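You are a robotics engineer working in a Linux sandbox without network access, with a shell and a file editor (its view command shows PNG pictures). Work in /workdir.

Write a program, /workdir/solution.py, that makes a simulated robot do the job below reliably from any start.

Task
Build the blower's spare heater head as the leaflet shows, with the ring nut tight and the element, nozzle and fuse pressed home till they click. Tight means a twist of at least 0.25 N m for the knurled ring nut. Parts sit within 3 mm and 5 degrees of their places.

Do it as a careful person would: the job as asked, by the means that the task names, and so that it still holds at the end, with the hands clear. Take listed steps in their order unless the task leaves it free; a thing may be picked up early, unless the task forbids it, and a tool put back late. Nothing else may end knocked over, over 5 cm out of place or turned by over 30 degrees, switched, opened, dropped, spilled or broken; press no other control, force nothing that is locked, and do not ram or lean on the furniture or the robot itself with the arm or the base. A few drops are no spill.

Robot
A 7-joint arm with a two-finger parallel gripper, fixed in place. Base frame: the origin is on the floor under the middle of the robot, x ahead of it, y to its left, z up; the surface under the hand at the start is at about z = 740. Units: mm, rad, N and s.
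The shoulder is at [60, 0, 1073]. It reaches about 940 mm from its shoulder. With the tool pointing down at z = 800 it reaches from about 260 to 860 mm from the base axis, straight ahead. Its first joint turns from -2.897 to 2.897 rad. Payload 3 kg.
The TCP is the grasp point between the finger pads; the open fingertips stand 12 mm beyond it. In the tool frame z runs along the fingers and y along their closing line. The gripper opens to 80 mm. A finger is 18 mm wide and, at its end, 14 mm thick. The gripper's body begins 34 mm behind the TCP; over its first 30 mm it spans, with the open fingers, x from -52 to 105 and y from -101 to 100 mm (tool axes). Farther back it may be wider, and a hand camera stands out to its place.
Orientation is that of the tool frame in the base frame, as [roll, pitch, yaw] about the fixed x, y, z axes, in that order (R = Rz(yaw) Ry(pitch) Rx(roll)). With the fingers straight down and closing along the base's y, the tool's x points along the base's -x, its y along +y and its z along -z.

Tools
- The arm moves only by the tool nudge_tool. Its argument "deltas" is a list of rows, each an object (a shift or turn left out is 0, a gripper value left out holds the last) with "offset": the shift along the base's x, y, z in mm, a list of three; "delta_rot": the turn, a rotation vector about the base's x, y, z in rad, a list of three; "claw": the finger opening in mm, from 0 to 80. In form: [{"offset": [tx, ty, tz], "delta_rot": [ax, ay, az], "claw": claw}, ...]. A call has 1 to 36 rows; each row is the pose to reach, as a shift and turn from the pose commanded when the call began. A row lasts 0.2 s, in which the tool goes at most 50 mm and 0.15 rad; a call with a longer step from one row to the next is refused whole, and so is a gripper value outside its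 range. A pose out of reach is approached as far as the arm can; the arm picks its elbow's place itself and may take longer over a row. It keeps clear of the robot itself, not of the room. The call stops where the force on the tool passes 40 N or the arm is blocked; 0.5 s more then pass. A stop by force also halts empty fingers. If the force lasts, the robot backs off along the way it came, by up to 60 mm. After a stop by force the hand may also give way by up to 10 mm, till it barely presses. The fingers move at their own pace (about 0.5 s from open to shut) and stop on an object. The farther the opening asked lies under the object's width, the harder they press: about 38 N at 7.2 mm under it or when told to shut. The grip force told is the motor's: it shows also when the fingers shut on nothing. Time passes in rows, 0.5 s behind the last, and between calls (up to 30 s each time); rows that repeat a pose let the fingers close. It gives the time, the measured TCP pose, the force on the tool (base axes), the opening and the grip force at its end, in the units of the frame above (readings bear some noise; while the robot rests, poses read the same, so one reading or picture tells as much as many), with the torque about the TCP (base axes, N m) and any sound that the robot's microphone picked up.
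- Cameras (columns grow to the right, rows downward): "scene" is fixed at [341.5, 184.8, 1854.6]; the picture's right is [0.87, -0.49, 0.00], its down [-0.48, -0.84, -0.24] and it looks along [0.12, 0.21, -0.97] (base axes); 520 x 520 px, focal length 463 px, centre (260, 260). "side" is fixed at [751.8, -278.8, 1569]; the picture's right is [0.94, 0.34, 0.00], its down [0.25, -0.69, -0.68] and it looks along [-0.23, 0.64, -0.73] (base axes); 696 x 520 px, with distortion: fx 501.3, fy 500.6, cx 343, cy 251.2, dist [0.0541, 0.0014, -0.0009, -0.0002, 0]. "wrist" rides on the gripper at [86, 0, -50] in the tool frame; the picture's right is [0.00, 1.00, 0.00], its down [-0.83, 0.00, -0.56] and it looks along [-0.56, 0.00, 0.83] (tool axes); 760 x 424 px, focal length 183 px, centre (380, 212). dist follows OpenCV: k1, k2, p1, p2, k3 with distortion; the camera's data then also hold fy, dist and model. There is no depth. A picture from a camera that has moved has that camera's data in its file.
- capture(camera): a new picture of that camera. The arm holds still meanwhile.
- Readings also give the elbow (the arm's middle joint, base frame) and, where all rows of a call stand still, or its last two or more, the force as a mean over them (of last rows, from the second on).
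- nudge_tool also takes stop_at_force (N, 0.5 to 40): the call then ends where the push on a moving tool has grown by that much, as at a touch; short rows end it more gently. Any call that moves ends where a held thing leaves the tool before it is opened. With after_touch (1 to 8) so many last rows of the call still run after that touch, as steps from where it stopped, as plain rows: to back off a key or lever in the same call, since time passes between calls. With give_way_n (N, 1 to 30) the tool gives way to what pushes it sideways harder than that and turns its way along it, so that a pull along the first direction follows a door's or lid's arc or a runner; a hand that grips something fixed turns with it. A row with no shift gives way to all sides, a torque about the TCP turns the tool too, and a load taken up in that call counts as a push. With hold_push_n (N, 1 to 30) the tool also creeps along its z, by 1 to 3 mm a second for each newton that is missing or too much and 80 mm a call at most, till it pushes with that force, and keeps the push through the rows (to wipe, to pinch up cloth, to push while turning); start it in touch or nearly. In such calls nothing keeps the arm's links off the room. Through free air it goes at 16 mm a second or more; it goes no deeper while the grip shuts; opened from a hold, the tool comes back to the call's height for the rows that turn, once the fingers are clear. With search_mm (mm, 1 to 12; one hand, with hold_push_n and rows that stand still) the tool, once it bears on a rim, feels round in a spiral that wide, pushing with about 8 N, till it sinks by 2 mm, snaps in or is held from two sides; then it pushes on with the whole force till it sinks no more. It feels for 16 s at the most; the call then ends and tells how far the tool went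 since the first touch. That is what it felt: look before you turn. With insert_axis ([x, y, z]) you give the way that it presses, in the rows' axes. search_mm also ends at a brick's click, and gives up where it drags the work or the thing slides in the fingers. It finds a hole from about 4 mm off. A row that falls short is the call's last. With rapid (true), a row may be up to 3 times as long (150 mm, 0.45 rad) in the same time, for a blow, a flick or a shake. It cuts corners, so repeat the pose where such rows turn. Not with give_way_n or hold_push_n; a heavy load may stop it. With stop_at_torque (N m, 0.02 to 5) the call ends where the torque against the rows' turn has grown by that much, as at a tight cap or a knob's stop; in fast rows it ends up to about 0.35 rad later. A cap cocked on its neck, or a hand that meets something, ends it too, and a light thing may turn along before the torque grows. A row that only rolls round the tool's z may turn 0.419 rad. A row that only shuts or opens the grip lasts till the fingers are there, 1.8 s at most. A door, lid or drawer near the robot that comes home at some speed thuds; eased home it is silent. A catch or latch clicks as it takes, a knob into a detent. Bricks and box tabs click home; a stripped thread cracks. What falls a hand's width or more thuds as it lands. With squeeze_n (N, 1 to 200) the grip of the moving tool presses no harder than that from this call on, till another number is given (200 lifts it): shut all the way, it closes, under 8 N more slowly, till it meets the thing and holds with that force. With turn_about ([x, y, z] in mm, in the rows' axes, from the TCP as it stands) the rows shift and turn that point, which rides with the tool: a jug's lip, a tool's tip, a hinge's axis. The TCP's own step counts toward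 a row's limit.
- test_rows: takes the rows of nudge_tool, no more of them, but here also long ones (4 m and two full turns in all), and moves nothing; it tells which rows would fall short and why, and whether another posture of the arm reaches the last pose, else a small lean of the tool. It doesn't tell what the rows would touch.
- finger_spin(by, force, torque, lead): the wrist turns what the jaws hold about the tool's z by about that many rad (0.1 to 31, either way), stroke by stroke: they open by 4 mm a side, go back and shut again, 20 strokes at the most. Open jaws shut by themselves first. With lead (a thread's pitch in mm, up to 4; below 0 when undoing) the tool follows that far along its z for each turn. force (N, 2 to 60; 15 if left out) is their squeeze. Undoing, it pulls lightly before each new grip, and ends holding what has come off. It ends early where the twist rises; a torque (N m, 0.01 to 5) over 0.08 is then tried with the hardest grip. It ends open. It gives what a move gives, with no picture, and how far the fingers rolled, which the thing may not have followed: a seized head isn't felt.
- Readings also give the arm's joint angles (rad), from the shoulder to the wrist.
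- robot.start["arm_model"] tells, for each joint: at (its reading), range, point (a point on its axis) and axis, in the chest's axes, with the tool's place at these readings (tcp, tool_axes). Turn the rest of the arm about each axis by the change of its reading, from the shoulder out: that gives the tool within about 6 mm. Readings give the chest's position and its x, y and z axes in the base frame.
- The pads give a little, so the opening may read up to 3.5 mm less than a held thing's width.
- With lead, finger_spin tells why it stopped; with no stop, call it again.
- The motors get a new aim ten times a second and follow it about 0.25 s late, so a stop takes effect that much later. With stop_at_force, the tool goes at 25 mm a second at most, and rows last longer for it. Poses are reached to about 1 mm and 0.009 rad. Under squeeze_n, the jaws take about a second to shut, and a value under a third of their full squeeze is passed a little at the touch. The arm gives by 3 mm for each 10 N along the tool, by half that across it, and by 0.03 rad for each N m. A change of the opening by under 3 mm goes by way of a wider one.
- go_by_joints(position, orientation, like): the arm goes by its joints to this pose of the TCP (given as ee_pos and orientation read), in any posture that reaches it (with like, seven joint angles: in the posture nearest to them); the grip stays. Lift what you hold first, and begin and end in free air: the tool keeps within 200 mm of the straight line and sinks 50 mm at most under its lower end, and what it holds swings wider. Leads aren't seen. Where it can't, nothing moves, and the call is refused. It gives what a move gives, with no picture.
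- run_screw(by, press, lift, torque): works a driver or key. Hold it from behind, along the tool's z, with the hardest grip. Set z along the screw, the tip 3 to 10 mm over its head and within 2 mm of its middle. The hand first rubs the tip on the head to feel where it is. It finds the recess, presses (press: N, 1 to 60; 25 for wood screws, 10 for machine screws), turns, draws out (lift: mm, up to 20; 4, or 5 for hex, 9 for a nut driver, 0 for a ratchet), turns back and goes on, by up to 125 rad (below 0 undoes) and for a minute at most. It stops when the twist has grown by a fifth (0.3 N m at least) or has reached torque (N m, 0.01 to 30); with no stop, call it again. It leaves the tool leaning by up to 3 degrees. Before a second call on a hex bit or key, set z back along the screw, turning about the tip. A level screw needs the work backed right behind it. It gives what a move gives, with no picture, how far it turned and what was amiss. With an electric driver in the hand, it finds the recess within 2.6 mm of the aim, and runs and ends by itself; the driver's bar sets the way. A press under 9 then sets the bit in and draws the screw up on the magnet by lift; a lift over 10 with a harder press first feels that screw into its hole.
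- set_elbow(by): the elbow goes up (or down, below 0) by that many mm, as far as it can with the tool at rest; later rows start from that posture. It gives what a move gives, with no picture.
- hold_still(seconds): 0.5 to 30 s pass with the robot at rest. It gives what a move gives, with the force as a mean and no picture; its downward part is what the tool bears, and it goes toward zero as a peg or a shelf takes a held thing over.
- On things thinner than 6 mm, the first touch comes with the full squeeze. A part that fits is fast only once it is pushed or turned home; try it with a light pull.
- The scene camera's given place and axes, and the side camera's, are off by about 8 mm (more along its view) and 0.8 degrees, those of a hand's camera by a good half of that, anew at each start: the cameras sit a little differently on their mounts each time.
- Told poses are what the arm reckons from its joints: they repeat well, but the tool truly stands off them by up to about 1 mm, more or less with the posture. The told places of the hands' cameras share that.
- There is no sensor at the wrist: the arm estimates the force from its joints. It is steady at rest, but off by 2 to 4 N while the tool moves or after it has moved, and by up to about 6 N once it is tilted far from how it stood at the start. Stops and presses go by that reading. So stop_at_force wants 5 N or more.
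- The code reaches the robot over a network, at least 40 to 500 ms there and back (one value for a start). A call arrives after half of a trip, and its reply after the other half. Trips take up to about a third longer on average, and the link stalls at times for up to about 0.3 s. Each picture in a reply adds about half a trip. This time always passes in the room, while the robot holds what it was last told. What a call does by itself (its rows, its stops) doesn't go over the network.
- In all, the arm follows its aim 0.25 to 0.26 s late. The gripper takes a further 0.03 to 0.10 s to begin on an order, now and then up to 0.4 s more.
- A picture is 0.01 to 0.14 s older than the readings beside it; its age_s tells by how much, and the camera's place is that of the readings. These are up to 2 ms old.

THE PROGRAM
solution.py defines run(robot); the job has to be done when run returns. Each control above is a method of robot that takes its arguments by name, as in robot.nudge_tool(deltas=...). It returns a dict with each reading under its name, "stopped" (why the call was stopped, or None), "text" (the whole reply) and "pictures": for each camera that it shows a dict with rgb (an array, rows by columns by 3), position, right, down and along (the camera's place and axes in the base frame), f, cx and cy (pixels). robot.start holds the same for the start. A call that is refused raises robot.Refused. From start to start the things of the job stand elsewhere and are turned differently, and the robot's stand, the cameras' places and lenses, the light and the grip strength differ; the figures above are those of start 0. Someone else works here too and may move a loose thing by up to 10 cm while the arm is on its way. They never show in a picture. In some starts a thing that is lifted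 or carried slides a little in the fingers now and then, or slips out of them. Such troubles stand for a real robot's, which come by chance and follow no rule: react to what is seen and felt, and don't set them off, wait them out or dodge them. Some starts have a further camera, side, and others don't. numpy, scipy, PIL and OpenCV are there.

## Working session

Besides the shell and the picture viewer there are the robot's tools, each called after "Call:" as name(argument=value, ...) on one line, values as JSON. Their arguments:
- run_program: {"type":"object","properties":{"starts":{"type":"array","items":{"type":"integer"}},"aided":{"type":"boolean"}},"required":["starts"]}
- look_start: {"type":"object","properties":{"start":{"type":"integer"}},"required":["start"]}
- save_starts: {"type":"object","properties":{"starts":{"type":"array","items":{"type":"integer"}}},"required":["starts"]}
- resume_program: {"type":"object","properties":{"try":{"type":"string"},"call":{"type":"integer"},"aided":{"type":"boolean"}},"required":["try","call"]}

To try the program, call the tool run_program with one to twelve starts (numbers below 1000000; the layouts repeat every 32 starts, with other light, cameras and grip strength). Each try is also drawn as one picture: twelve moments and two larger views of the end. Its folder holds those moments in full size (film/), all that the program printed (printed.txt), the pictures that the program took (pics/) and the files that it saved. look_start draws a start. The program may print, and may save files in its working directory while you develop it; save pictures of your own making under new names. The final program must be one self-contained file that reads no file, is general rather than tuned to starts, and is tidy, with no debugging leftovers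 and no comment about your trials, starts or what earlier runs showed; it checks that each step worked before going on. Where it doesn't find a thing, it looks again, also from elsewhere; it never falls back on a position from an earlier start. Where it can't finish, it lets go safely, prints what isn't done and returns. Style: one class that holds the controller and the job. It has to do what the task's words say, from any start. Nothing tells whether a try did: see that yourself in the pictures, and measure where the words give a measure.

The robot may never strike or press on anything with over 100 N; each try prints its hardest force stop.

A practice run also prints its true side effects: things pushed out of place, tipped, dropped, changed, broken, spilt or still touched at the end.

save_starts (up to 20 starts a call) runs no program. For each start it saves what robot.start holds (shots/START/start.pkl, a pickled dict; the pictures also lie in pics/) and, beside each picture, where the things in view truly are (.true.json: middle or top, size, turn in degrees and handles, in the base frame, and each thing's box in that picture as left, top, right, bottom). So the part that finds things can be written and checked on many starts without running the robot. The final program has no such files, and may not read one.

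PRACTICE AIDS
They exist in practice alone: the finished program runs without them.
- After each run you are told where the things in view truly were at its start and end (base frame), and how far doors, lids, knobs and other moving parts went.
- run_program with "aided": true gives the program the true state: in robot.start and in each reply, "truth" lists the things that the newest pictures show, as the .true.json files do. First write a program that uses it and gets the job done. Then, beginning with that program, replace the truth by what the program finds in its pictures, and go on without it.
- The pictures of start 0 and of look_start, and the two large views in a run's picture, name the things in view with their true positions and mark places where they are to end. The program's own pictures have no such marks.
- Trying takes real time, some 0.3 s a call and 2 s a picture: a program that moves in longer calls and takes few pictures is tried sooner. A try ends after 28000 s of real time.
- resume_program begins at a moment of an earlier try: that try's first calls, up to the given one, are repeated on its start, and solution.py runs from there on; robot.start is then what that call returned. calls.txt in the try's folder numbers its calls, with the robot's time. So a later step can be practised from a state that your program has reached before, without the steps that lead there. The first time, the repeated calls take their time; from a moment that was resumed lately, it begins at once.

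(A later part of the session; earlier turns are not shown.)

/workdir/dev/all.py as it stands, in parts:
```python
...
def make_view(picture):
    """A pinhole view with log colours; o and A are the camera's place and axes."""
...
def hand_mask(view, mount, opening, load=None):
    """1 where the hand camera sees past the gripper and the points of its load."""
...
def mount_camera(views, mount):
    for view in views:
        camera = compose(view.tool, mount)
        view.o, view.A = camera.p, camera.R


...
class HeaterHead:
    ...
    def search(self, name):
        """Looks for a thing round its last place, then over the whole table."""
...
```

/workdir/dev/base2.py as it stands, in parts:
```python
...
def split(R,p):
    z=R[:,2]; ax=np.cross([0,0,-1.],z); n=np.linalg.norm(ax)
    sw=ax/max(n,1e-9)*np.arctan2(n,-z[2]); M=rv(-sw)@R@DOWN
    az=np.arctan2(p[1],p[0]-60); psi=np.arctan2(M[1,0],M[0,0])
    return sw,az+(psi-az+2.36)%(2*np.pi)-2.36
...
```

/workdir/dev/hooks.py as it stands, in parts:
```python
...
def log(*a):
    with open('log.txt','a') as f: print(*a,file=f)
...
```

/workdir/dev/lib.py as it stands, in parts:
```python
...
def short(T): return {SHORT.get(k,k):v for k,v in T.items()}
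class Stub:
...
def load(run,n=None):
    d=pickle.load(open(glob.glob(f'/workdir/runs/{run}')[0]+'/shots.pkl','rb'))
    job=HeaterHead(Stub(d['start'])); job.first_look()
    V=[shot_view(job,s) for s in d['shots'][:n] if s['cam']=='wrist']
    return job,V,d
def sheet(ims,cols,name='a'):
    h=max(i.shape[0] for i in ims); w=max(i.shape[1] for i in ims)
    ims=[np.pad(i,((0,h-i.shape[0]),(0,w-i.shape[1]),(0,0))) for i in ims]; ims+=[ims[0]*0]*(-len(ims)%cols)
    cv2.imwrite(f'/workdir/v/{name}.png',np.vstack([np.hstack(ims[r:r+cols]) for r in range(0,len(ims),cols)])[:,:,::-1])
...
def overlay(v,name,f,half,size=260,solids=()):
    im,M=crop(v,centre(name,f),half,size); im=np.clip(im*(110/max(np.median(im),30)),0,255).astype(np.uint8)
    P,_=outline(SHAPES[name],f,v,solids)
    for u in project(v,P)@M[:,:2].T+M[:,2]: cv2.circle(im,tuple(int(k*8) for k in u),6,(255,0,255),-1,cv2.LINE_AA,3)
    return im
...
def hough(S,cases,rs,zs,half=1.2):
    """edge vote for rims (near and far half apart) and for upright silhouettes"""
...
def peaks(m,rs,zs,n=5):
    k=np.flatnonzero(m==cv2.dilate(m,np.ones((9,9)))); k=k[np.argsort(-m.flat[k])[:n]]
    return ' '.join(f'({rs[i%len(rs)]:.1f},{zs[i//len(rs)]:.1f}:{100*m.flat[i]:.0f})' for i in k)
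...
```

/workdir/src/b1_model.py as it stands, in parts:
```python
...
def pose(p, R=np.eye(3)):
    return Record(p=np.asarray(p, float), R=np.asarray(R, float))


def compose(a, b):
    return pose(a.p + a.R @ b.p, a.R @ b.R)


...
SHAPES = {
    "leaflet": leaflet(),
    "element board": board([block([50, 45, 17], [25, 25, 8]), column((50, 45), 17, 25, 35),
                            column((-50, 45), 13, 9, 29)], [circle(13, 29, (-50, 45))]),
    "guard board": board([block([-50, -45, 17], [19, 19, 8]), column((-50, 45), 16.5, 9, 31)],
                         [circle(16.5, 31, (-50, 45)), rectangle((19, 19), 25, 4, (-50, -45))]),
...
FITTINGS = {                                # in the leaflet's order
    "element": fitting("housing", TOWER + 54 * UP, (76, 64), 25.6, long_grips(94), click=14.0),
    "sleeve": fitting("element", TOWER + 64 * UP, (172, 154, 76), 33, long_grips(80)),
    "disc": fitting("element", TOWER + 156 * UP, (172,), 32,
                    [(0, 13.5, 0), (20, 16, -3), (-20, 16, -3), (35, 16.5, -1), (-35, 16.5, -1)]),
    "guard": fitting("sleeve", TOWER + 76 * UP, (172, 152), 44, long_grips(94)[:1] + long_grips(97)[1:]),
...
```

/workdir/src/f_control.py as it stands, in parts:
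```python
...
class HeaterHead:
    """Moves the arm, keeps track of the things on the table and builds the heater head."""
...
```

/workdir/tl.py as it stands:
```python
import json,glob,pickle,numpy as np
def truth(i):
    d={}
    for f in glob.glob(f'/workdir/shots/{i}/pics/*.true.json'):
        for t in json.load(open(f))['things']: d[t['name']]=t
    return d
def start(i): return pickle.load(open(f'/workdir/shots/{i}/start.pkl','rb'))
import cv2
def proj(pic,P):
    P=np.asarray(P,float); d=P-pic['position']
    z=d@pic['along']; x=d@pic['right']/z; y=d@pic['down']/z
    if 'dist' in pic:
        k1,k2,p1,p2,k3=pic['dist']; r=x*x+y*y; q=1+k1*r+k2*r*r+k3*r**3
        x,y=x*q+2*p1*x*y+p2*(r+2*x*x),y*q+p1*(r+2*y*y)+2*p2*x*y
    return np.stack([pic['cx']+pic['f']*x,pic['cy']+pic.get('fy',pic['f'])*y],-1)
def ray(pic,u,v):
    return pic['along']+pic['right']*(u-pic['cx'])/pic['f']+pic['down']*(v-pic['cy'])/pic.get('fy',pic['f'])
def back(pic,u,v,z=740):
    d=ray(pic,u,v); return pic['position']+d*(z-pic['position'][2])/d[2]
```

```bash
cd /workdir && cut -c1-215 runs/021_start1/log.txt | sed 's/; the commanded pose now.*//'
```

```text
  24   38.8 survey 
  30   78.1 inspect element [624.1 360.4 809.7] y-82.2 t0.0 sup 0.56 Telement [624.0, 360.0, 810.0] y-82 t0 [751.0, 869.0]
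  33   82.9 confirm True element [623.4 360.5 809.6] y-82.2 t0.0 d[-0.65  0.17 -0.08] sup 0.63/82 Telement [624.0, 360.0, 810.0] y-82 t0 [751.0, 869.0]
  39   92.6 measure_grip True w25.2 [-0.08  0.   94.11] ax-0.00 -> [-0.54  0.11 94.45] ax0.12 sup 0.67/82 | [-0.96  0.14 95.6 ] ax-0.88 sup 0.70/83  element [623.1 360.9 868.8] y-82.2 t0.2 Telement [623.0, 360.0, 87
  39   92.6 take element True w25.2 q[ 0.48  0.56  0.1   1.73 -0.07  0.87 -1.1 ]
  42   98.0 measure_grip True w25.2 [-0.54  0.11 94.45] ax0.12 -> [-0.83  0.17 94.62] ax0.15 sup 0.64/82 | [-1.24  0.17 95.78] ax-0.87 sup 0.68/83  element [562.7 165.  905.8] y-178.3 t0.1 Telement [562.0, 165.0, 90
  42   98.0 confirm True housing [548.7 153.5 777.4] y-178.1 t0.0 d[ 0.59 -0.91  0.12] sup 0.61/200 Thousing [549.0, 154.0, 778.0] y-178 t0 [740.0, 816.0]
  42   98.0 line_up [563.33 164.   739.42] q[ 0.49  0.13 -0.17  2.28  0.03  0.74  0.27]
  44  101.9 sink True to 85.8 foot [ 0.41  0.14 85.86] off [0.41 0.14] lag [ 0.2  0.5 -0.1] F[-0.9  0.3 -1. ] c0
  45  103.7 sink True to 81.9 foot [ 0.31 -0.56 81.76] off [ 0.31 -0.56] lag [ 0.4 -0.1 -0.2] F[-0.1  0.7 -0.5] c0
  46  105.6 sink True to 77.8 foot [-0.29  0.14 78.26] off [-0.29  0.14] lag [0.1 0.1 0.3] F[ 0.7  1.3 -1.1] c0
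  47  107.4 sink True to 74.3 foot [-0.39  0.14 74.06] off [-0.39  0.14] lag [-0.3  0.3  0.1] F[ 0.8 -0.6 -0.3] c0
  48  109.3 sink True to 70.1 foot [-0.09  0.24 70.06] off [-0.09  0.24] lag [-0.3  0.5  0.1] F[ 0.3 -0.3 -1.1] c0
  49  111.1 sink True to 66.1 foot [ 0.21 -0.56 66.06] off [ 0.21 -0.56] lag [-0.1 -0.1  0.1] F[ 0.   0.3 -0.6] c0
  50  113.0 sink True to 62.1 foot [ 0.61  0.44 62.16] off [0.61 0.44] lag [0.5 0.4 0.2] F[-0.6  0.5 -0.8] c0
  51  114.8 sink True to 58.2 foot [ 0.01 -0.06 58.66] off [ 0.01 -0.06] lag [0.3 0.3 0.7] F[ 0.3  0.3 -1.5] c0
  52  116.5 sink True to 54.7 foot [ 0.41  0.24 55.06] lag [0.8 0.6 1.1] F[0.2 0.2 1.7] c0
  52  116.5 lower True
   >> 53 117.5 ['heard: snap']
  55  119.6 press True z 888.0 foot [ 0.51  0.43 53.96] c1
  59  123.9 confirm True housing [548.6 153.9 777.5] y-178.2 t0.0 d[-0.11  0.36  0.06] sup 0.61/206 Thousing [548.0, 154.0, 778.0] y-178 t0 [740.0, 816.0]
  59  123.9 confirm True element [563.7 164.4 852.5] y-178.2 t0.0 d[ 0.48  0.08 -0.  ] sup 0.61/84 Telement [563.0, 164.0, 853.0] y-178 t0 [794.0, 912.0]
  59  123.9 insert element True c1
  65  136.4 inspect sleeve [551.2 264.5 785. ] y-0.0 t0.0 sup 0.67 Tsleeve [551.0, 264.0, 785.0] y-81 t0 [740.0, 831.0]
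  68  143.2 confirm True sleeve [551.  264.2 785. ] y-0.0 t0.0 d[-0.14 -0.3  -0.01] sup 0.66/128 Tsleeve [551.0, 264.0, 785.0] y-81 t0 [740.0, 831.0]
  74  152.8 measure_grip True w32.5 [ 0.04  0.   79.74] ax-0.11 -> [-0.19  0.07 79.63] ax0.01 sup 0.62/86 | [-0.27  0.07 79.61] ax0.07 sup 0.62/86  sleeve [550.7 264.2 845.2] y0.0 t0.2 Tsleeve [551.0, 264.0, 846.0] 
  74  152.8 take sleeve True w32.5 q[ 0.52  0.31 -0.03  2.2   0.02  0.63 -0.57]
  77  157.6 measure_grip True w32.5 [-0.19  0.07 79.63] ax0.01 -> [-0.25  0.13 79.64] ax0.03 sup 0.69/86 | [-0.29  0.13 79.67] ax0.02 sup 0.69/86  sleeve [563.9 164.8 989.3] y1.7 t0.2 Tsleeve [563.0, 164.0, 990.0] y
  77  157.6 confirm True housing [548.5 154.  777.5] y-178.1 t0.0 d[-0.06  0.15  0.05] sup 0.63/195 Thousing [548.0, 154.0, 778.0] y-178 t0 [740.0, 816.0]
  77  157.6 line_up [563.16 164.52 739.53] q[ 0.41 -0.   -0.09  2.2  -0.    0.94 -0.76]
  79  161.4 sink True to 181.8 foot [  0.17   0.27 182.03] off [0.17 0.27] lag [0.3 0.4 0. ] F[ 1.1  0.1 -0.2] c1
  80  163.3 sink True to 178.0 foot [  0.17  -0.33 178.63] off [ 0.17 -0.33] lag [0.4 0.1 0.6] F[ 1.1  0.3 -0.5] c1
  81  165.1 sink True to 174.6 foot [ -1.03  -0.13 174.33] off [-1.03 -0.13] lag [-0.7 -0.   0.3] F[ 0.7  0.4 -0.7] c1
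  82  166.9 sink True to 170.3 foot [  0.27  -0.03 170.43] off [ 0.27 -0.03] lag [-0.2 -0.   0.4] F[ 0.1 -0.3  0.2] c1
  83  168.8 sink True to 166.4 foot [  0.47  -0.03 166.23] off [ 0.47 -0.03] lag [ 0.2 -0.1  0.2] F[-0.1  0.7  1.1] c1
  84  170.7 sink True to 162.2 foot [ -0.33   0.17 161.63] off [-0.33  0.17] lag [-0.2  0.1 -0.4] F[-0.6  0.1  0.8] c1
  85  172.5 sink True to 157.6 foot [ -0.23  -0.03 157.63] off [-0.23 -0.03] lag [-0.3  0.1 -0.4] F[-1.2  0.2  0.4] c1
  86  174.4 sink True to 153.6 foot [  0.07  -0.13 153.73] off [ 0.07 -0.13] lag [-0.2 -0.1 -0.3] F[-1.1  0.2  0.2] c1
  87  176.3 sink True to 149.7 foot [  0.07  -0.13 150.13] off [ 0.07 -0.13] lag [-0.2 -0.2  0.1] F[-0.8  0.2  0.3] c1
  88  178.1 sink True to 146.1 foot [  0.07  -0.13 146.53] off [ 0.07 -0.13] lag [-0.1 -0.3  0.5] F[-0.6  0.3  0.1] c1
  89  182.8 sink True to 91.0 foot [-0.13  0.47 90.23] lag [-0.3  0.3 -0.2] F[ 1.3  1.2 -0.2] c1
  90  184.6 sink True to 86.2 foot [ 0.17  0.27 86.63] off [0.17 0.27] lag [-0.1  0.5  0.2] F[1.5 1.9 0.3] c1
  91  186.5 sink True to 82.6 foot [-0.03 -0.23 82.53] off [-0.03 -0.23] lag [-0.2  0.2  0.1] F[1.4 1.3 0.4] c1
  92  188.3 sink True to 78.5 foot [ 0.07 -0.03 78.33] off [ 0.07 -0.03] lag [-0.1  0.2 -0.1] F[ 0.9  1.5 -0.5] c1
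  93  190.2 sink True to 74.3 foot [ 0.07 -0.13 74.23] off [ 0.07 -0.13] lag [-0.   0.1 -0.2] F[ 1.1  1.3 -0.3] c1
  94  192.0 sink True to 70.2 foot [-0.03 -0.13 70.53] off [-0.03 -0.13] lag [-0.1 -0.   0.1] F[ 1.6  1.4 -0.3] c1
  95  193.1 sink True to 68.0 foot [ 0.07 -0.23 68.23] lag [ 0.  -0.1  0.3] F[ 1.3  1.4 -0.4] c1
  96  194.7 sink True to 64.2 foot [ 0.37 -0.13 64.23] lag [ 0.3 -0.   0.3] F[ 1.4  1.2 -0.5] c1
   >> 97 196.1 ["stopped in row 4: the force on the tool changed by as much as was asked
  97  196.1 sink False to 61.5 foot [ 0.37 -0.13 64.13] lag [ 0.3 -0.   0.2] F[1.1 1.1 0.3] c1
  97  196.1 lower True
 101  201.7 confirm True housing [548.3 154.4 777.5] y-178.1 t0.0 d[-0.17  0.31  0.  ] sup 0.59/180 Thousing [548.0, 154.0, 778.0] y-178 t0 [740.0, 816.0]
 101  201.7 confirm True sleeve [563.5 164.5 849. ] y-178.1 t0.0 d[ 0.48 -0.33  0.01] sup 0.60/105 Tsleeve [563.0, 164.0, 849.0] y-79 t0 [804.0, 895.0]
 101  201.7 insert sleeve True c1
 107  213.2 inspect disc [532.9 483.1 754.2] y-3.0 t0.0 sup 0.74 Tdisc [533.0, 483.0, 755.0] y172 t0 [749.0, 761.0]
 110  219.1 confirm True disc [533.  482.9 754.1] y-3.0 t0.0 d[ 0.07 -0.13 -0.08] sup 0.77/67 Tdisc [533.0, 483.0, 755.0] y172 t0 [749.0, 761.0]
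 116  229.5 measure_grip True w30.7 [ 0.27  0.   14.12] ax-0.11 -> [ 0.16  0.   14.17] ax-0.08 sup 0.64/38 | [ 0.75 -0.   14.84] ax-6.40 sup 0.68/38  disc [532.6 483.1 812.8] y-2.9 t6.3 Tdisc [533.0, 482.0, 815.0] y
 116  229.5 take disc True w30.7 q[ 0.6   0.73  0.22  1.69 -0.21  0.74 -0.86]
 119  234.8 measure_grip True w30.7 [ 0.75 -0.   14.84] ax-6.40 -> [ 0.75 -0.   14.83] ax-6.49 sup 0.67/38 | [ 1.08 -0.   13.57] ax-3.36 sup 0.68/38  disc [562.6 165.2 948.8] y-12.9 t0.4 Tdisc [563.0, 164.0, 950.0] 
 119  234.8 confirm True housing [548.3 154.7 777.5] y-178.0 t0.0 d[-0.02  0.33  0.02] sup 0.63/189 Thousing [548.0, 154.0, 778.0] y-178 t0 [740.0, 816.0]
 119  234.8 line_up [562.95 165.2  739.55] q[ 0.14  0.09  0.15  2.29  0.13  0.74 -1.42]
 121  238.7 sink True to 182.0 foot [  0.27  -0.14 181.93] off [ 0.27 -0.14] lag [ 0.3 -0.2 -0.1] F[-0.3  0.5  1.1] c1
 122  240.6 sink True to 177.9 foot [ -0.13  -0.14 178.13] off [-0.13 -0.14] lag [ 0.1 -0.3  0.1] F[0.3 0.5 0.9] c1
 123  242.4 sink True to 174.1 foot [ -0.03  -0.14 173.63] off [-0.03 -0.14] lag [ 0.1 -0.4 -0.4] F[-0.1  0.8  0.3] c1
 124  244.3 sink True to 169.6 foot [  0.27  -0.14 170.03] off [ 0.27 -0.14] lag [ 0.4 -0.5  0. ] F[0.  1.1 0.7] c1
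   >> 125 246.2 ['heard: pop']
 125  246.2 sink True to 166.0 foot [ -0.73   0.06 166.53] off [-0.73  0.06] lag [-0.4 -0.4  0.5] F[-0.1  1.1  0.4] c0
 126  247.6 sink True to 160.0 foot [ -0.43   0.06 159.63] lag [-0.1 -0.4  0.2] F[0.2 1.  1.1] c0
 127  249.3 sink True to 155.6 foot [ -0.2   -0.17 156.63] lag [ 0.1 -0.6  1.2] F[0.8 1.1 2.6] c0
   >> 128 250.9 ['heard: snap']
 128  250.9 sink False to 153.5 foot [  0.2    0.43 155.83] lag [ 0.5 -0.   3.5] F[0.2 1.5 7.7] c1
 128  250.9 lower True
 132  255.5 confirm True housing [548.3 154.5 777.6] y-177.9 t0.0 d[-0.03 -0.14  0.01] sup 0.62/189 Thousing [548.0, 154.0, 778.0] y-178 t0 [740.0, 816.0]
 132  255.5 confirm True disc [562.9 165.5 901.1] y-177.9 t0.0 d[0.04 0.38 0.08] sup 0.70/64 Tdisc [563.0, 165.0, 902.0] y161 t0 [896.0, 908.0]
 132  255.5 insert disc True c1
 138  265.8 inspect guard [ 508.6 -102.6  800.1] y-0.0 t0.0 sup 0.66 Tguard [508.0, -103.0, 800.0] y-165 t0 [740.0, 861.0]
 141  270.7 confirm True guard [ 508.8 -102.5  800. ] y-0.0 t0.0 d[ 0.19  0.11 -0.09] sup 0.61/189 Tguard [508.0, -103.0, 800.0] y-165 t0 [740.0, 861.0]
 147  280.9 measure_grip True w43.8 [-0.02 -0.   93.59] ax0.14 -> [-0.23  0.02 93.7 ] ax0.29 sup 0.47/117 | [-0.27  0.02 93.62] ax0.43 sup 0.47/117  guard [ 508.5 -102.5  860.4] y-0.0 t0.2 Tguard [508.0, -103.0, 861
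 147  280.9 take guard True w43.8 q[-0.14  0.06 -0.08  2.53  0.01  0.56 -1.01]
 150  286.0 measure_grip True w43.8 [-0.23  0.02 93.7 ] ax0.29 -> [-0.17  0.01 93.63] ax0.29 sup 0.48/116 | [-0.02  0.   93.  ] ax0.81 sup 0.49/114  guard [ 562.4  165.  1004. ] y2.2 t0.2 Tguard [562.0, 164.0, 1005.
 150  286.0 confirm True housing [548.  154.9 777.6] y-177.9 t0.0 d[-0.31  0.32  0.  ] sup 0.61/181 Thousing [548.0, 154.0, 778.0] y-178 t0 [740.0, 816.0]
 150  286.0 confirm True sleeve [563.4 165.  849.1] y-177.9 t0.0 d[ 0.35 -0.11  0.03] sup 0.55/51 Tsleeve [563.0, 164.0, 849.0] y-79 t0 [804.0, 895.0]
 150  286.0 line_up [563.42 164.97 739.56] q[ 0.11 -0.02  0.2   2.18  0.    0.99 -0.51]
 152  289.9 sink True to 181.8 foot [  0.85  -0.59 181.8 ] off [ 0.02 -0.15] lag [ 0.3 -0.5 -0.2] F[-0.2  0.1 -1. ] c1
 153  291.8 sink True to 177.8 foot [  1.25   0.41 178.1 ] off [0.42 0.85] lag [0.7 0.4 0.1] F[ 0.   0.6 -1.1] c1
 154  293.6 sink True to 174.1 foot [  1.05  -0.89 174.3 ] off [ 0.22 -0.45] lag [ 0.8 -0.2  0.3] F[ 0.9  0.9 -0.5] c1
 155  295.5 sink True to 170.3 foot [  0.15  -0.59 170.1 ] off [-0.68 -0.15] lag [ 0.1 -0.3  0.1] F[1.1 0.1 0.1] c1
 156  297.3 sink True to 166.1 foot [  0.45   0.21 166.1 ] off [-0.38  0.65] lag [-0.2  0.4  0.1] F[ 0.8  0.8 -0.6] c1
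 157  299.2 sink True to 162.1 foot [  0.95  -0.39 162.3 ] off [0.12 0.05] lag [0.  0.3 0.3] F[ 1.   1.1 -0.6] c1
 158  301.1 sink True to 158.3 foot [  1.35  -0.59 158.  ] off [ 0.52 -0.15] lag [0.5 0.2 0. ] F[ 0.9  0.7 -0.1] c1
 159  302.9 sink True to 154.0 foot [  0.85  -0.69 154.1 ] off [ 0.02 -0.25] lag [ 0.4 -0.1  0.1] F[1.2 1.  0.3] c1
 160  304.8 sink True to 150.1 foot [  0.95  -0.79 150.2 ] off [ 0.12 -0.35] lag [ 0.5 -0.4  0.2] F[0.8 0.8 0.1] c1
 161  306.6 sink True to 146.2 foot [  0.45  -0.29 146.3 ] off [-0.38  0.15] lag [ 0.1 -0.1  0.3] F[1.4 0.2 0.3] c1
 162  312.1 sink True to 80.0 foot [ 0.89 -0.42 79.8 ] lag [ 0.4 -0.1  0.1] F[ 1.   0.2 -1.3] c1
 163  313.7 sink True to 75.8 foot [ 0.69 -0.52 76.  ] lag [ 0.2 -0.2  0.3] F[ 0.3 -0.2  0.2] c1
   >> 164 315.2 ["stopped in row 4: the force on the tool changed by as much as was asked
 164  315.2 sink False to 73.5 foot [ 0.69 -0.52 76.  ] lag [ 0.2 -0.2  0.3] F[0.3 0.  0.1] c1
 164  315.2 lower True
 168  320.5 confirm True housing [548.1 154.8 777.6] y-177.9 t0.0 d[ 0.1  -0.11  0.01] sup 0.59/153 Thousing [548.0, 154.0, 778.0] y-178 t0 [740.0, 816.0]
 168  320.5 confirm True guard [563.  164.7 876. ] y-177.9 t0.0 d[ 0.32 -0.65 -0.08] sup 0.66/190 Tguard [563.0, 164.0, 877.0] y-162 t0 [816.0, 937.0]
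 168  320.5 insert guard True c1
 174  331.7 inspect nut [588.5 -40.7 750.4] y1.5 t0.0 sup 0.67 Tnut [589.0, -41.0, 750.0] y79 t0 [740.0, 761.0]
 177  339.5 confirm True nut [588.2 -40.7 750.4] y1.5 t0.0 d[-0.26  0.02 -0.02] sup 0.55/88 Tnut [589.0, -41.0, 750.0] y79 t0 [740.0, 761.0]
 183  349.9 measure_grip True w57.4 [-11.52   0.    14.34] ax50.08 -> [-12.     0.    14.34] ax49.98 sup 0.61/69 | [-12.27   0.02  14.84] ax48.67 sup 0.64/70  nut [588.1 -40.9 809.7] y1.5 t0.1 Tnut [588.0, -42.0, 81
 183  349.9 take nut True w57.4 q[ 0.01  0.84  0.01  1.49 -0.22  1.66 -0.2 ]
 186  355.0 measure_grip True w57.4 [-12.     0.    14.34] ax49.98 -> [-12.24  -0.02  14.51] ax49.95 sup 0.57/69 | [-13.32   0.    14.93] ax50.26 sup 0.60/71  nut [562.7 165.6 978.4] y1.8 t0.2 Tnut [563.0, 165.0, 97
 186  355.0 confirm True housing [547.7 154.8 777.6] y-177.9 t0.0 d[-0.39  0.02 -0.02] sup 0.65/54 Thousing [548.0, 154.0, 778.0] y-178 t0 [740.0, 816.0]
 186  355.0 confirm False guard [562.6 164.7 876. ] y-177.9 t0.0 d[0. 0. 0.] sup 0.00/0 Tguard [563.0, 164.0, 877.0] y-162 t0 [816.0, 937.0]
 186  355.0 line_up [562.61 164.67 739.55] q[ 0.23  0.63  0.12  1.39 -0.03  2.    0.06]
 188  359.0 sink True to 207.3 foot [  0.03  -1.34 206.85] off [-0.28 -0.69] lag [-0.4 -0.5 -0.2] F[ 1.9 -0.3  4.7] c1
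 189  360.9 sink True to 202.8 foot [  0.63  -0.64 202.75] off [0.32 0.01] lag [-0.  -0.4 -0.3] F[ 2.7 -1.   5.6] c1
 190  362.9 sink True to 198.7 foot [ -0.07  -0.44 199.05] off [-0.38  0.21] lag [-0.5 -0.2 -0. ] F[ 2.7 -1.3  5.7] c1
 191  364.7 sink True to 195.0 foot [  0.53  -0.44 194.75] off [0.22 0.21] lag [-0.2  0.  -0.3] F[ 2.7 -1.2  5.5] c1
 192  366.6 sink True to 190.7 foot [  0.53  -0.64 191.25] off [0.22 0.01] lag [-0.  -0.   0.2] F[ 2.5 -1.3  5.7] c1
 193  368.4 sink True to 187.2 foot [  0.73  -0.54 187.25] off [0.42 0.11] lag [0.3 0.1 0.2] F[ 2.  -0.9  4.5] c1
 194  370.3 sink True to 183.2 foot [  0.43  -0.84 183.05] off [ 0.12 -0.19] lag [ 0.4 -0.1 -0. ] F[2.3 0.  3.7] c1
 195  372.1 sink True to 179.0 foot [  0.33  -0.74 178.65] off [ 0.02 -0.09] lag [ 0.4 -0.2 -0.4] F[1.6 0.2 3.3] c1
 196  374.0 sink True to 174.6 foot [  0.23  -0.94 175.25] off [-0.08 -0.29] lag [ 0.3 -0.5  0.2] F[1.8 0.4 3.7] c1
 197  375.8 sink True to 171.2 foot [  0.43  -0.74 170.65] off [ 0.12 -0.09] lag [ 0.4 -0.5 -0.4] F[ 1.2 -0.4  3.2] c1
 198  377.7 sink True to 166.6 foot [  0.03  -0.54 167.05] off [-0.28  0.11] lag [ 0.1 -0.4 -0. ] F[ 1.  -0.3  3.2] c1
 199  379.5 sink True to 163.0 foot [  0.03  -0.64 162.85] off [-0.28  0.01] lag [-0.1 -0.4 -0.2] F[ 1.2 -0.8  3.4] c1
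 200  381.3 sink True to 158.8 foot [  0.43  -0.54 158.55] off [0.12 0.11] lag [ 0.1 -0.3 -0.5] F[ 1.  -0.4  3.7] c1
 201  383.0 sink True to 149.0 foot [  0.43  -0.34 149.55] lag [ 0.1 -0.1  0. ] F[ 1.9 -0.3  4.5] c1
 202  384.6 sink True to 145.5 foot [  0.53  -0.34 145.15] lag [ 0.2 -0.1 -0.4] F[1.1 0.  5.1] c1
 202  384.6 lower True
 206  389.4 confirm True housing [547.6 154.6 777.5] y-178.0 t0.0 d[-0.08 -0.16 -0.06] sup 0.64/144 Thousing [548.0, 154.0, 778.0] y-178 t0 [740.0, 816.0]
 206  389.4 confirm False nut [562.2 165.1 819.8] y-178.0 t0.0 d[0. 0. 0.] sup 0.00/0 Tnut [563.0, 164.0, 820.0] y78 t0 [810.0, 831.0]
 206  389.4 insert nut False c1
TROUBLE the nut doesn't sit in its place
```

```bash
cd /workdir && cat > lg <<'E'
#!/usr/bin/env python
"""lg RUN [pattern] [from] [to]: compact log"""
import sys,re,glob
run=glob.glob('/workdir/runs/'+sys.argv[1])[0]; pat=sys.argv[2] if len(sys.argv)>2 else '.'
lo=int(sys.argv[3]) if len(sys.argv)>3 else 0; hi=int(sys.argv[4]) if len(sys.argv)>4 else 1e9
for l in open(run+'/log.txt'):
    l=l.rstrip(); m=re.match(r'\s*(?:>> )?(\d+)',l); n=int(m.group(1)) if m else lo
    if not lo<=n<=hi or not re.search(pat,l): continue
    if pat=='.' and 'sink True' in l: continue
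    l=re.sub(r'; the commanded pose now.*','',l).replace('the force on the tool changed by as much as was asked','F')
    l=re.sub(r'\.0(?=[,\]])','',l); l=re.sub(r'\s+',' ',l).replace('[ ','[').replace(' ]',']').replace(', ',' ')
    print(l[:230])
E
chmod +x lg; ./lg 021_start21 . 50 200 | head -50; for s in 6 8; do ./lg 021_start$s 'heard|False|FAIL|search|posture'; done
```

```text
 52 128.4 lower True
 >> 54 130.9 ['heard: snap']
 56 133.3 press True z 891.0 foot [0.99 0.08 52.99] c1
 60 138.6 confirm True housing [523.3 -47.9 778.5] y-159.2 t0.0 d[0.03 0.19 -0.01] sup 0.62/205 Thousing [524 -48 778] y-159 t0 [740 816]
 60 138.6 confirm True element [533.7 -33.4 853.5] y-159.2 t0.0 d[-0.13 -0.18 -0.03] sup 0.60/85 Telement [535 -33 853] y-161 t0 [794 912]
 60 138.6 insert element True c1
 66 150.2 inspect sleeve [554.7 84.7 785.] y0.0 t0.0 sup 0.66 Tsleeve [555 85 785] y100 t0 [740 831]
 69 155.3 confirm True sleeve [554.8 84.8 785.] y0.0 t0.0 d[0.12 0.07 0.02] sup 0.66/127 Tsleeve [555 85 785] y100 t0 [740 831]
 75 167.1 measure_grip True w31.1 [0.17 0. 79.78] ax-0.12 -> [-0.03 0.11 80.05] ax0.08 sup 0.28/82 | [-3.05 0. 80.98] ax1.16 sup 0.34/82 sleeve [555.6 87. 843.4] y-0.0 t1.3 Tsleeve [555 86 825] y105 t1 [779 871]
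 75 167.1 take sleeve True w31.1 q[-0.12 0.2 0.28 2.39 -0.1 0.56 -0.81]
 78 172.4 measure_grip True w31.1 [-3.05 0. 80.98] ax1.16 -> [-3.1 0.04 80.85] ax1.13 sup 0.37/82 | [-3.91 0.03 79.07] ax2.49 sup 0.38/83 sleeve [534.2 -33.9 990.] y-9.3 t0.1 Tsleeve [533 -36 972] y96 t2 [926 1018]
 78 172.4 confirm True housing [523.4 -48. 778.5] y-159.2 t0.0 d[0.12 -0.17 0.01] sup 0.62/197 Thousing [524 -48 778] y-159 t0 [740 816]
 78 172.4 line_up [533.9 -33.37 740.54] q[-0.24 -0.16 0.16 2.37 0.01 0.94 -0.96]
 >> 83 182.1 ["stopped in row 2: F
 83 182.1 sink False to 170.2 foot [-0.01 -0.05 174.07] off [-0.01 -0.05] lag [0.2 -0.4 0.] F[1.8 -0.7 1.3] c1
 >> 86 187.6 ['heard: pop']
 >> 95 208.4 ["stopped in row 5: F
 95 208.4 sink False to 79.0 foot [-0.04 -0.1 82.07] off [-0.04 -0.1] lag [0.6 -0.1 0.] F[0.8 -0.9 -0.2] c0
 >> 97 211.6 ["stopped in row 5: F
 97 211.6 sink False to 80.8 foot [-0.04 -0.1 82.17] off [-0.04 -0.1] lag [0.5 -0.2 0.] F[0.3 -0.6 0.2] c0
 99 215.0 sink False to 80.1 foot [0.36 0.4 82.07] off [-0.14 -0.1] lag [0.2 -0.4 1.4] F[1.2 -1.1 1.8] c0
 >> 101 218.4 ["stopped in row 6: F
 101 218.4 sink False to 78.8 foot [0.46 0.39 82.07] off [0.95 -0.11] lag [0.5 -0.2 -0.] F[-0.2 -1.7 0.6] c0
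 103 221.8 sink False to 80.3 foot [-0.28 -0.22 82.17] off [0.21 0.27] lag [0.9 -0.1 1.6] F[0.9 -0.9 2.] c0
 >> 105 225.0 ["stopped in row 5: F
 105 225.0 sink False to 78.7 foot [0.03 -0.34 82.06] off [-0.47 0.16] lag [0.4 0.2 0.1] F[1.1 -1.9 0.3] c0
 107 228.4 sink False to 80.2 foot [0.87 0.12 82.06] off [-0.31 -0.45] lag [0.2 -0.9 1.6] F[1. -0.2 1.9] c0
 >> 109 231.7 ["stopped in row 5: F
 109 231.7 sink False to 78.4 foot [0.89 1.01 82.07] off [0.6 -0.25] lag [0.5 -0.9 -0.] F[1.3 -1.8 1.3] c0
 111 235.1 sink False to 80.3 foot [0.09 0.92 81.99] off [0.9 -0.09] lag [0.9 -0.8 1.4] F[4.2 -2.4 2.] c0
 >> 113 238.4 ["stopped in row 5: F
 113 238.4 sink False to 79.3 foot [-1.09 0.22 82.39] off [0.21 0.22] lag [0.7 -0.6 -0.] F[0.6 -1. -0.8] c0
 >> 115 242.0 ["stopped in row 6: F
 115 242.0 sink False to 80.5 foot [-1.54 -0.43 82.28] off [-0.73 0.58] lag [0.3 -0.2 0.1] F[-0.2 -0.4 1.] c0
 117 245.6 sink False to 80.5 foot [-0.24 -0.75 82.17] off [-0.53 0.51] lag [0.2 0.1 1.5] F[-3.5 0.4 3.2] c0
 >> 119 248.6 ["stopped in row 4: F
 119 248.6 sink False to 78.4 foot [0.91 -0.46 82.07] off [-0.26 0.11] lag [-0.3 0.4 -0.1] F[-2.9 -2.5 -1.6] c0
 121 252.0 sink False to 80.4 foot [2.09 0.54 81.57] off [0.21 -0.14] lag [-0.1 0. 0.9] F[-3.8 -0.4 1.8] c0
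 123 255.4 sink False to 78.9 foot [2.06 1.02 81.88] off [1.06 -0.71] lag [0.9 -0.9 2.7] F[0.1 -1.8 3.2] c0
 >> 125 258.5 ["stopped in row 4: F
 125 258.5 sink False to 78.0 foot [0.93 1.36 81.9] off [1.27 -0.61] lag [1.1 -0.9 0.2] F[0.6 -1.2 0.1] c0
 127 261.9 sink False to 80.6 foot [-0.74 0.49 82.41] off [0.8 -0.79] lag [2. -1.6 2.2] F[5.6 -2.5 -0.8] c0
 >> 129 265.4 ["stopped in row 6: F
 129 265.4 sink False to 79.6 foot [-1.97 0.45 82.8] off [0.03 0.45] lag [2.1 -1.1 0.1] F[1.5 1.3 -0.5] c0
 131 268.9 sink False to 81.0 foot [-1.69 -0.95 82.6] off [-0.16 0.33] lag [2. -0.8 1.4] F[-0.4 2.3 2.5] c0
 >> 133 271.8 ["stopped in row 4: F
 133 271.8 sink False to 78.9 foot [-1.39 -1.22 82.69] off [-1.04 0.75] lag [1.3 -0.5 0.5] F[0.1 0.7 1.6] c0
 >> 135 275.3 ["stopped in row 6: F
 135 275.3 sink False to 79.6 foot [1.02 -1.36 81.97] off [0.02 0.37] lag [1.3 -0.1 0.5] F[0. 1.3 -0.4] c0
 137 278.8 sink False to 80.4 foot [1.65 -0.39 81.96] off [-0.23 0.29] lag [0.9 -0.1 2.] F[-3.5 0.8 1.6] c0
 >> 54 135.5 ['heard: snap']
 >> 90 209.5 ['heard: pop']
 98 225.4 sink False to 61.5 foot [0.17 -0.07 63.32] lag [0.2 0. -0.] F[0.9 -0.7 0.4] c0
 >> 129 287.2 ['heard: snap' "stopped in row 4: F
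 129 287.2 sink False to 153.5 foot [0.63 -0.01 154.96] lag [0.7 0.4 0.] F[1.3 -0.2 1.1] c1
 165 364.1 sink False to 73.5 foot [0.46 -0.33 75.55] lag [0.1 0.1 0.] F[0.1 -0.9 0.9] c1
 187 413.7 confirm False housing [602.6 127. 778.2] y-154.1 t0.0 d[0. 0. 0.] sup 0.00/0 Thousing [604 127 778] y-154 t0 [740 816]
 196 436.4 confirm False guard [613.1 142.2 876.5] y-154.2 t0.0 d[0. 0. 0.] sup 0.00/0 Tguard [613 143 877] y-139 t0 [816 937]
 216 476.8 confirm False nut [612.4 141.9 820.3] y-154.2 t0.0 d[0. 0. 0.] sup 0.00/0 Tnut [613 143 820] y42 t0 [810 831]
 216 476.8 insert nut False c1
 >> 54 110.5 ['heard: snap']
 >> 89 168.0 ['heard: pop']
 97 181.1 sink False to 61.5 foot [0.42 0.12 63.27] lag [0.3 0. 0.] F[-2.8 0.1 1.8] c0
 >> 127 229.2 ['heard: snap']
 128 230.6 sink False to 153.5 foot [-0.08 0.2 156.1] lag [0.4 0.4 3.3] F[-2.2 -1.6 6.1] c1
 164 290.8 sink False to 73.5 foot [0.68 0.39 75.37] lag [0.4 0.6 1.8] F[-1.7 -1. 3.1] c1
 186 328.9 confirm False guard [669.1 16. 877.5] y-125.8 t0.0 d[0. 0. 0.] sup 0.00/0 Tguard [670 16 877] y27 t0 [816 937]
 206 361.2 confirm False nut [668.5 15.4 821.2] y-125.8 t0.0 d[0. 0. 0.] sup 0.00/0 Tnut [669 16 820] y62 t0 [810 831]
 206 361.2 insert nut False c1
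```

```bash
cd /workdir && cat >> dev/lib.py <<'E'
def shots(run):
    """views of a traced run with their notes"""
    d=pickle.load(open(glob.glob(f'/workdir/runs/{run}')[0]+'/shots.pkl','rb')); out=[]
    job=HeaterHead(Stub(d['start']))
    for s in d['shots']:
        if 'notes' not in s: continue
        N=s['notes']; v=make_view(s['pic']); v.rgb=s['pic']['rgb']; v.tool=pose(s['ee_pos'],Rotation.from_euler('xyz',s['orientation']).as_matrix())
        v.mount=pose(*N[-1]['mount']); v.width=s['width']; v.free=hand_mask(v,v.mount,v.width); mount_camera([v],v.mount); v.notes=N; v.n=s['n']; v.truth=short(s['truth']); v.held=N[0]['held']
        v.grip=N[0]['grip'] and pose(*N[0]['grip']); v.things={k:pose(*f) for k,f in N[-1]['things'].items()}; v.fitted=N[-1]['fitted']
        out.append(v)
    return out
def first_grips(runs):
    out={}
    for r in runs:
        last=None
        for v in shots(r):
            if v.held and v.held!=last: out.setdefault(v.held,[]).append(v)
            last=v.held
    return out
E
cat > dev/t17.py <<'E'
exec(open('/workdir/dev/lib.py').read())
G=first_grips(['021_start1','021_start6','021_start8'])
ims=[]
for k in (0,1):
  for n,V in G.items():
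    v=V[k]; f=compose(v.tool,v.grip); ims.append(overlay(v,n,f,max(SHAPES[n].length*.5,SHAPES[n].radius*1.5),300))
sheet(ims,5)
E
python dev/t17.py
```

```text
(no output)
```

View /workdir/v/a.png

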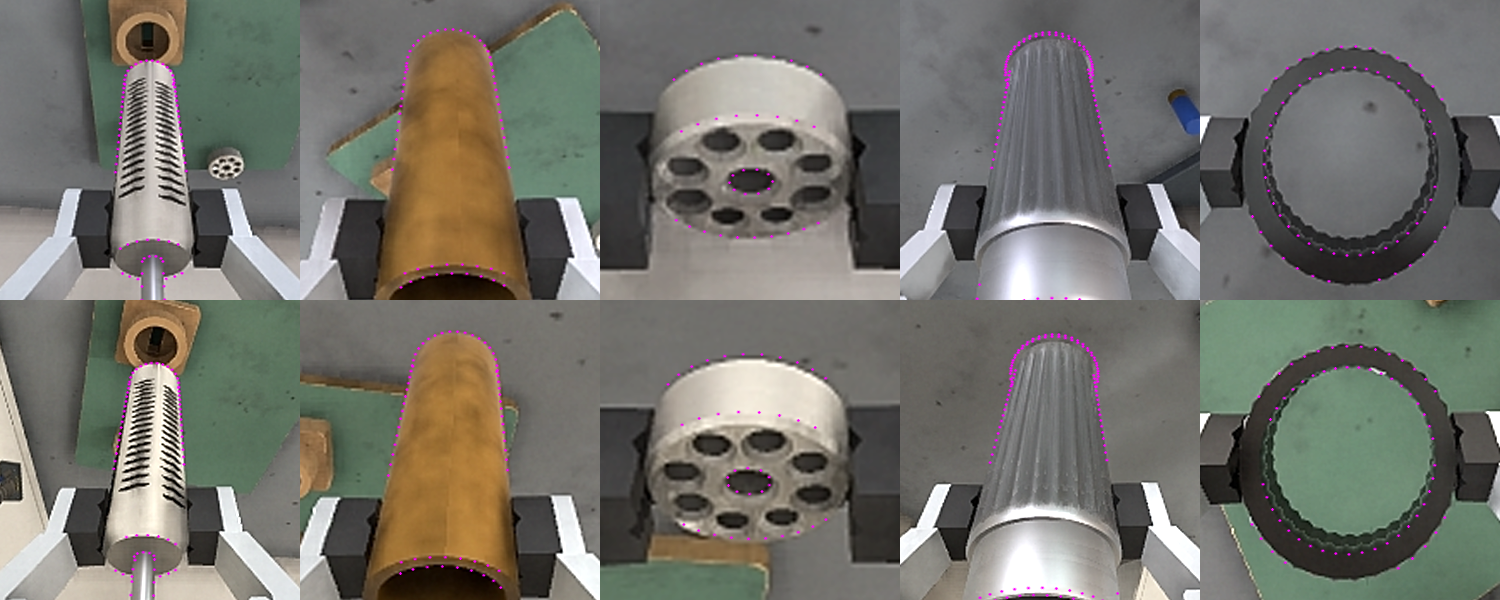

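```bash
cd /workdir && cat > dev/t18.py <<'E'
"""bundle refinement of rims and walls of round parts"""
exec(open('/workdir/dev/lib.py').read())
def cases(runs):
    """per part: (pose prior, views, kind)"""
    C={}
    for r in runs:
        V=shots(r); last=None
        for k,v in enumerate(V):
            for N in v.notes:
                if N['what']=='inspect' and N['name'] in FITTINGS and N['views']==2:
                    C.setdefault(N['name'],[]).append((pose(*N['things'][N['name']]),V[k-1:k+1],'table'))
            if v.held and v.held!=last: C.setdefault(v.held,[]).append((compose(v.tool,v.grip),[v],'hand'))
            last=v.held
    return C
if __name__=='__main__':
  C=cases(sys.argv[2:])
  for name in sys.argv[1].split(','):
    S=SHAPES[name]; rs=np.arange(1,S.radius+2,.1); zs=np.arange(-2,S.length+3,.2)
    for kind in ('table','hand'):
        cs=[(f,W) for f,W,k in C[name] if k==kind]
        m=hough(S,cs,rs,zs)
        print(name,kind,len(cs)); print('  near',peaks(m[0],rs,zs,7)); print('  far ',peaks(m[1],rs,zs,6)); print('  both',peaks(m[0]+m[1],rs,zs,6))
        print('  sil ',' '.join(f'{z:.0f}:{rs[m[2][max(i-8,0):i+8].mean(0).argmax()]:.1f}' for i,z in list(enumerate(zs))[15::max(len(zs)//12,10)]))
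E
OMP_NUM_THREADS=1 python dev/t18.py element,sleeve,disc,guard,nut 021_start1 021_start6 021_start8
```

```text
element table 3
  near (14.5,24.6:70) (12.6,18.6:69) (12.2,16.8:69) (2.6,101.4:68) (7.2,16.4:67) (7.2,23.0:67) (9.2,6.8:67)
  far  (11.9,100.0:66) (7.5,12.6:60) (12.6,38.8:59) (12.8,9.8:58) (1.0,-1.8:58) (12.5,41.6:58)
  both (12.6,18.6:127) (12.9,21.0:124) (6.8,14.6:124) (7.3,22.8:124) (9.4,7.6:123) (7.5,18.6:123)
  sil  1:6.8 11:6.9 21:6.9 32:6.8 42:6.9 52:11.4 62:11.3 72:11.4 83:12.6 93:12.4 103:11.7 113:2.8
element hand 3
  near (12.6,9.6:80) (12.9,87.2:74) (12.9,71.6:71) (13.0,82.4:71) (12.4,81.8:70) (12.9,61.0:70) (12.9,68.2:70)
  far  (1.1,95.0:65) (12.0,100.6:61) (1.6,117.6:61) (10.7,101.4:60) (12.9,66.6:60) (13.1,57.4:59)
  both (12.6,9.0:130) (12.9,10.6:128) (13.0,57.6:126) (12.9,61.2:125) (13.0,66.6:124) (10.5,101.6:124)
  sil  1:11.6 11:12.5 21:12.4 32:12.4 42:12.4 52:12.4 62:12.6 72:12.3 83:12.8 93:12.5 103:11.7 113:3.0
sleeve table 3
  near (13.4,91.2:89) (1.5,69.4:80) (6.9,78.2:69) (8.1,80.2:68) (16.7,91.2:54) (16.9,2.4:54) (11.8,81.8:52)
  far  (13.4,91.0:84) (1.0,66.8:75) (16.9,86.0:65) (16.7,90.8:60) (14.5,85.2:57) (18.1,80.8:54)
  both (13.3,91.2:172) (1.0,67.8:146) (16.6,91.0:114) (15.3,88.0:111) (16.6,86.6:104) (8.3,80.6:103)
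  sil  1:16.7 9:16.7 17:16.7 25:16.7 33:16.7 41:16.8 49:16.8 57:16.8 65:16.8 73:7.8 81:11.7 89:13.3
sleeve hand 3
  near (13.4,91.0:84) (2.1,84.4:66) (1.1,83.8:65) (4.2,85.0:64) (3.4,84.8:64) (15.9,92.8:63) (10.4,89.0:62)
  far  (16.4,91.0:76) (13.6,91.0:73) (11.8,93.0:68) (1.0,83.0:65) (2.5,82.6:61) (18.3,74.4:53)
  both (13.5,91.0:156) (16.5,91.0:138) (1.0,83.2:122) (2.1,82.6:118) (10.8,93.6:102) (15.0,90.0:100)
  sil  1:16.7 9:16.6 17:16.8 25:16.5 33:16.6 41:16.8 49:16.8 57:16.5 65:16.3 73:16.7 81:16.5 89:16.7
disc table 3
  near (3.2,10.8:88) (16.1,11.0:79) (16.0,0.8:76) (8.4,11.0:69) (12.7,12.0:65) (6.2,5.2:58) (10.6,5.4:58)
  far  (3.3,10.8:86) (16.1,11.0:83) (8.5,10.8:71) (1.0,3.2:69) (6.9,13.8:68) (12.6,10.4:67)
  both (3.3,10.8:174) (16.1,11.0:161) (1.1,6.6:141) (8.4,11.0:140) (15.7,-0.2:134) (16.5,3.0:131)
  sil  1:15.8 3:15.9 5:15.9 7:16.0 9:16.1 11:3.2 13:16.1
disc hand 3
  near (3.4,11.2:83) (1.6,9.8:78) (15.7,0.4:77) (6.8,5.4:66) (5.7,4.8:66) (14.9,12.2:63) (12.5,10.4:63)
  far  (3.4,10.8:80) (7.0,12.2:70) (1.0,8.6:69) (16.4,6.8:62) (13.4,10.2:62) (16.7,3.2:62)
  both (3.2,11.0:163) (15.8,0.4:128) (16.4,1.4:128) (1.0,9.0:127) (12.7,10.6:121) (8.3,11.2:120)
  sil  1:15.9 3:16.0 5:15.9 7:15.8 9:15.7 11:3.2 13:14.9
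guard table 3
  near (17.1,120.8:90) (24.6,4.2:76) (1.0,93.4:74) (4.9,98.6:66) (17.1,115.6:63) (11.1,109.0:62) (21.7,3.4:62)
  far  (17.2,120.8:87) (1.0,90.6:71) (19.1,121.2:63) (1.1,53.8:57) (1.1,60.4:51) (5.5,46.2:48)
  both (17.1,120.8:177) (1.0,91.8:134) (19.4,120.6:121) (24.7,4.8:114) (2.2,89.2:112) (1.0,55.8:106)
  sil  1:24.5 11:24.4 22:23.7 32:22.6 43:21.9 53:21.9 63:11.0 74:16.3 84:19.4 95:7.5 105:13.6 115:16.6
guard hand 3
  near (17.3,121.0:87) (1.0,114.4:78) (2.0,114.6:77) (22.5,103.0:71) (21.8,105.6:69) (5.3,115.6:67) (13.3,118.8:65)
  far  (1.0,113.8:74) (2.2,123.8:67) (17.9,120.6:64) (1.2,91.0:61) (19.2,120.0:60) (20.9,119.4:58)
  both (17.3,121.0:148) (1.0,114.0:142) (1.0,91.4:114) (4.2,89.2:101) (3.3,90.0:100) (21.3,105.2:99)
  sil  1:21.6 11:21.7 22:21.4 32:21.8 43:21.8 53:21.8 63:21.7 74:10.9 84:22.0 95:21.9 105:22.1 115:19.7
nut table 3
  near (21.9,18.6:75) (28.1,21.2:58) (28.0,-1.4:54) (28.5,1.0:53) (28.7,2.2:53) (29.2,12.4:51) (29.8,9.4:50)
  far  (28.0,20.4:77) (22.9,20.0:74) (24.4,1.2:64) (22.3,16.0:61) (20.1,19.6:52) (18.6,21.6:50)
  both (22.5,20.8:141) (28.0,20.6:133) (21.7,17.2:132) (20.7,23.4:106) (19.3,9.6:99) (23.5,2.8:96)
  sil  1:20.7 3:20.9 5:21.1 7:21.4 9:21.6 11:21.7 13:21.7 15:21.8 17:21.9 19:21.9 21:21.9 23:21.8
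nut hand 3
  near (28.2,20.2:71) (23.3,7.6:68) (23.8,5.0:67) (22.9,11.0:67) (24.8,-0.6:65) (21.9,19.8:63) (22.1,23.0:60)
  far  (24.5,1.2:79) (28.2,19.8:72) (29.6,16.0:72) (23.7,15.0:60) (21.3,22.2:59) (22.2,19.8:59)
  both (24.0,3.2:146) (24.7,0.4:144) (28.3,19.6:143) (21.8,20.4:120) (22.5,15.0:117) (23.0,17.2:117)
  sil  1:11.2 3:11.3 5:11.3 7:11.4 9:11.4 11:11.5 13:11.5 15:11.5 17:11.6 19:11.6 21:11.6 23:11.6<string>:80: RuntimeWarning: invalid value encountered in arccos
```

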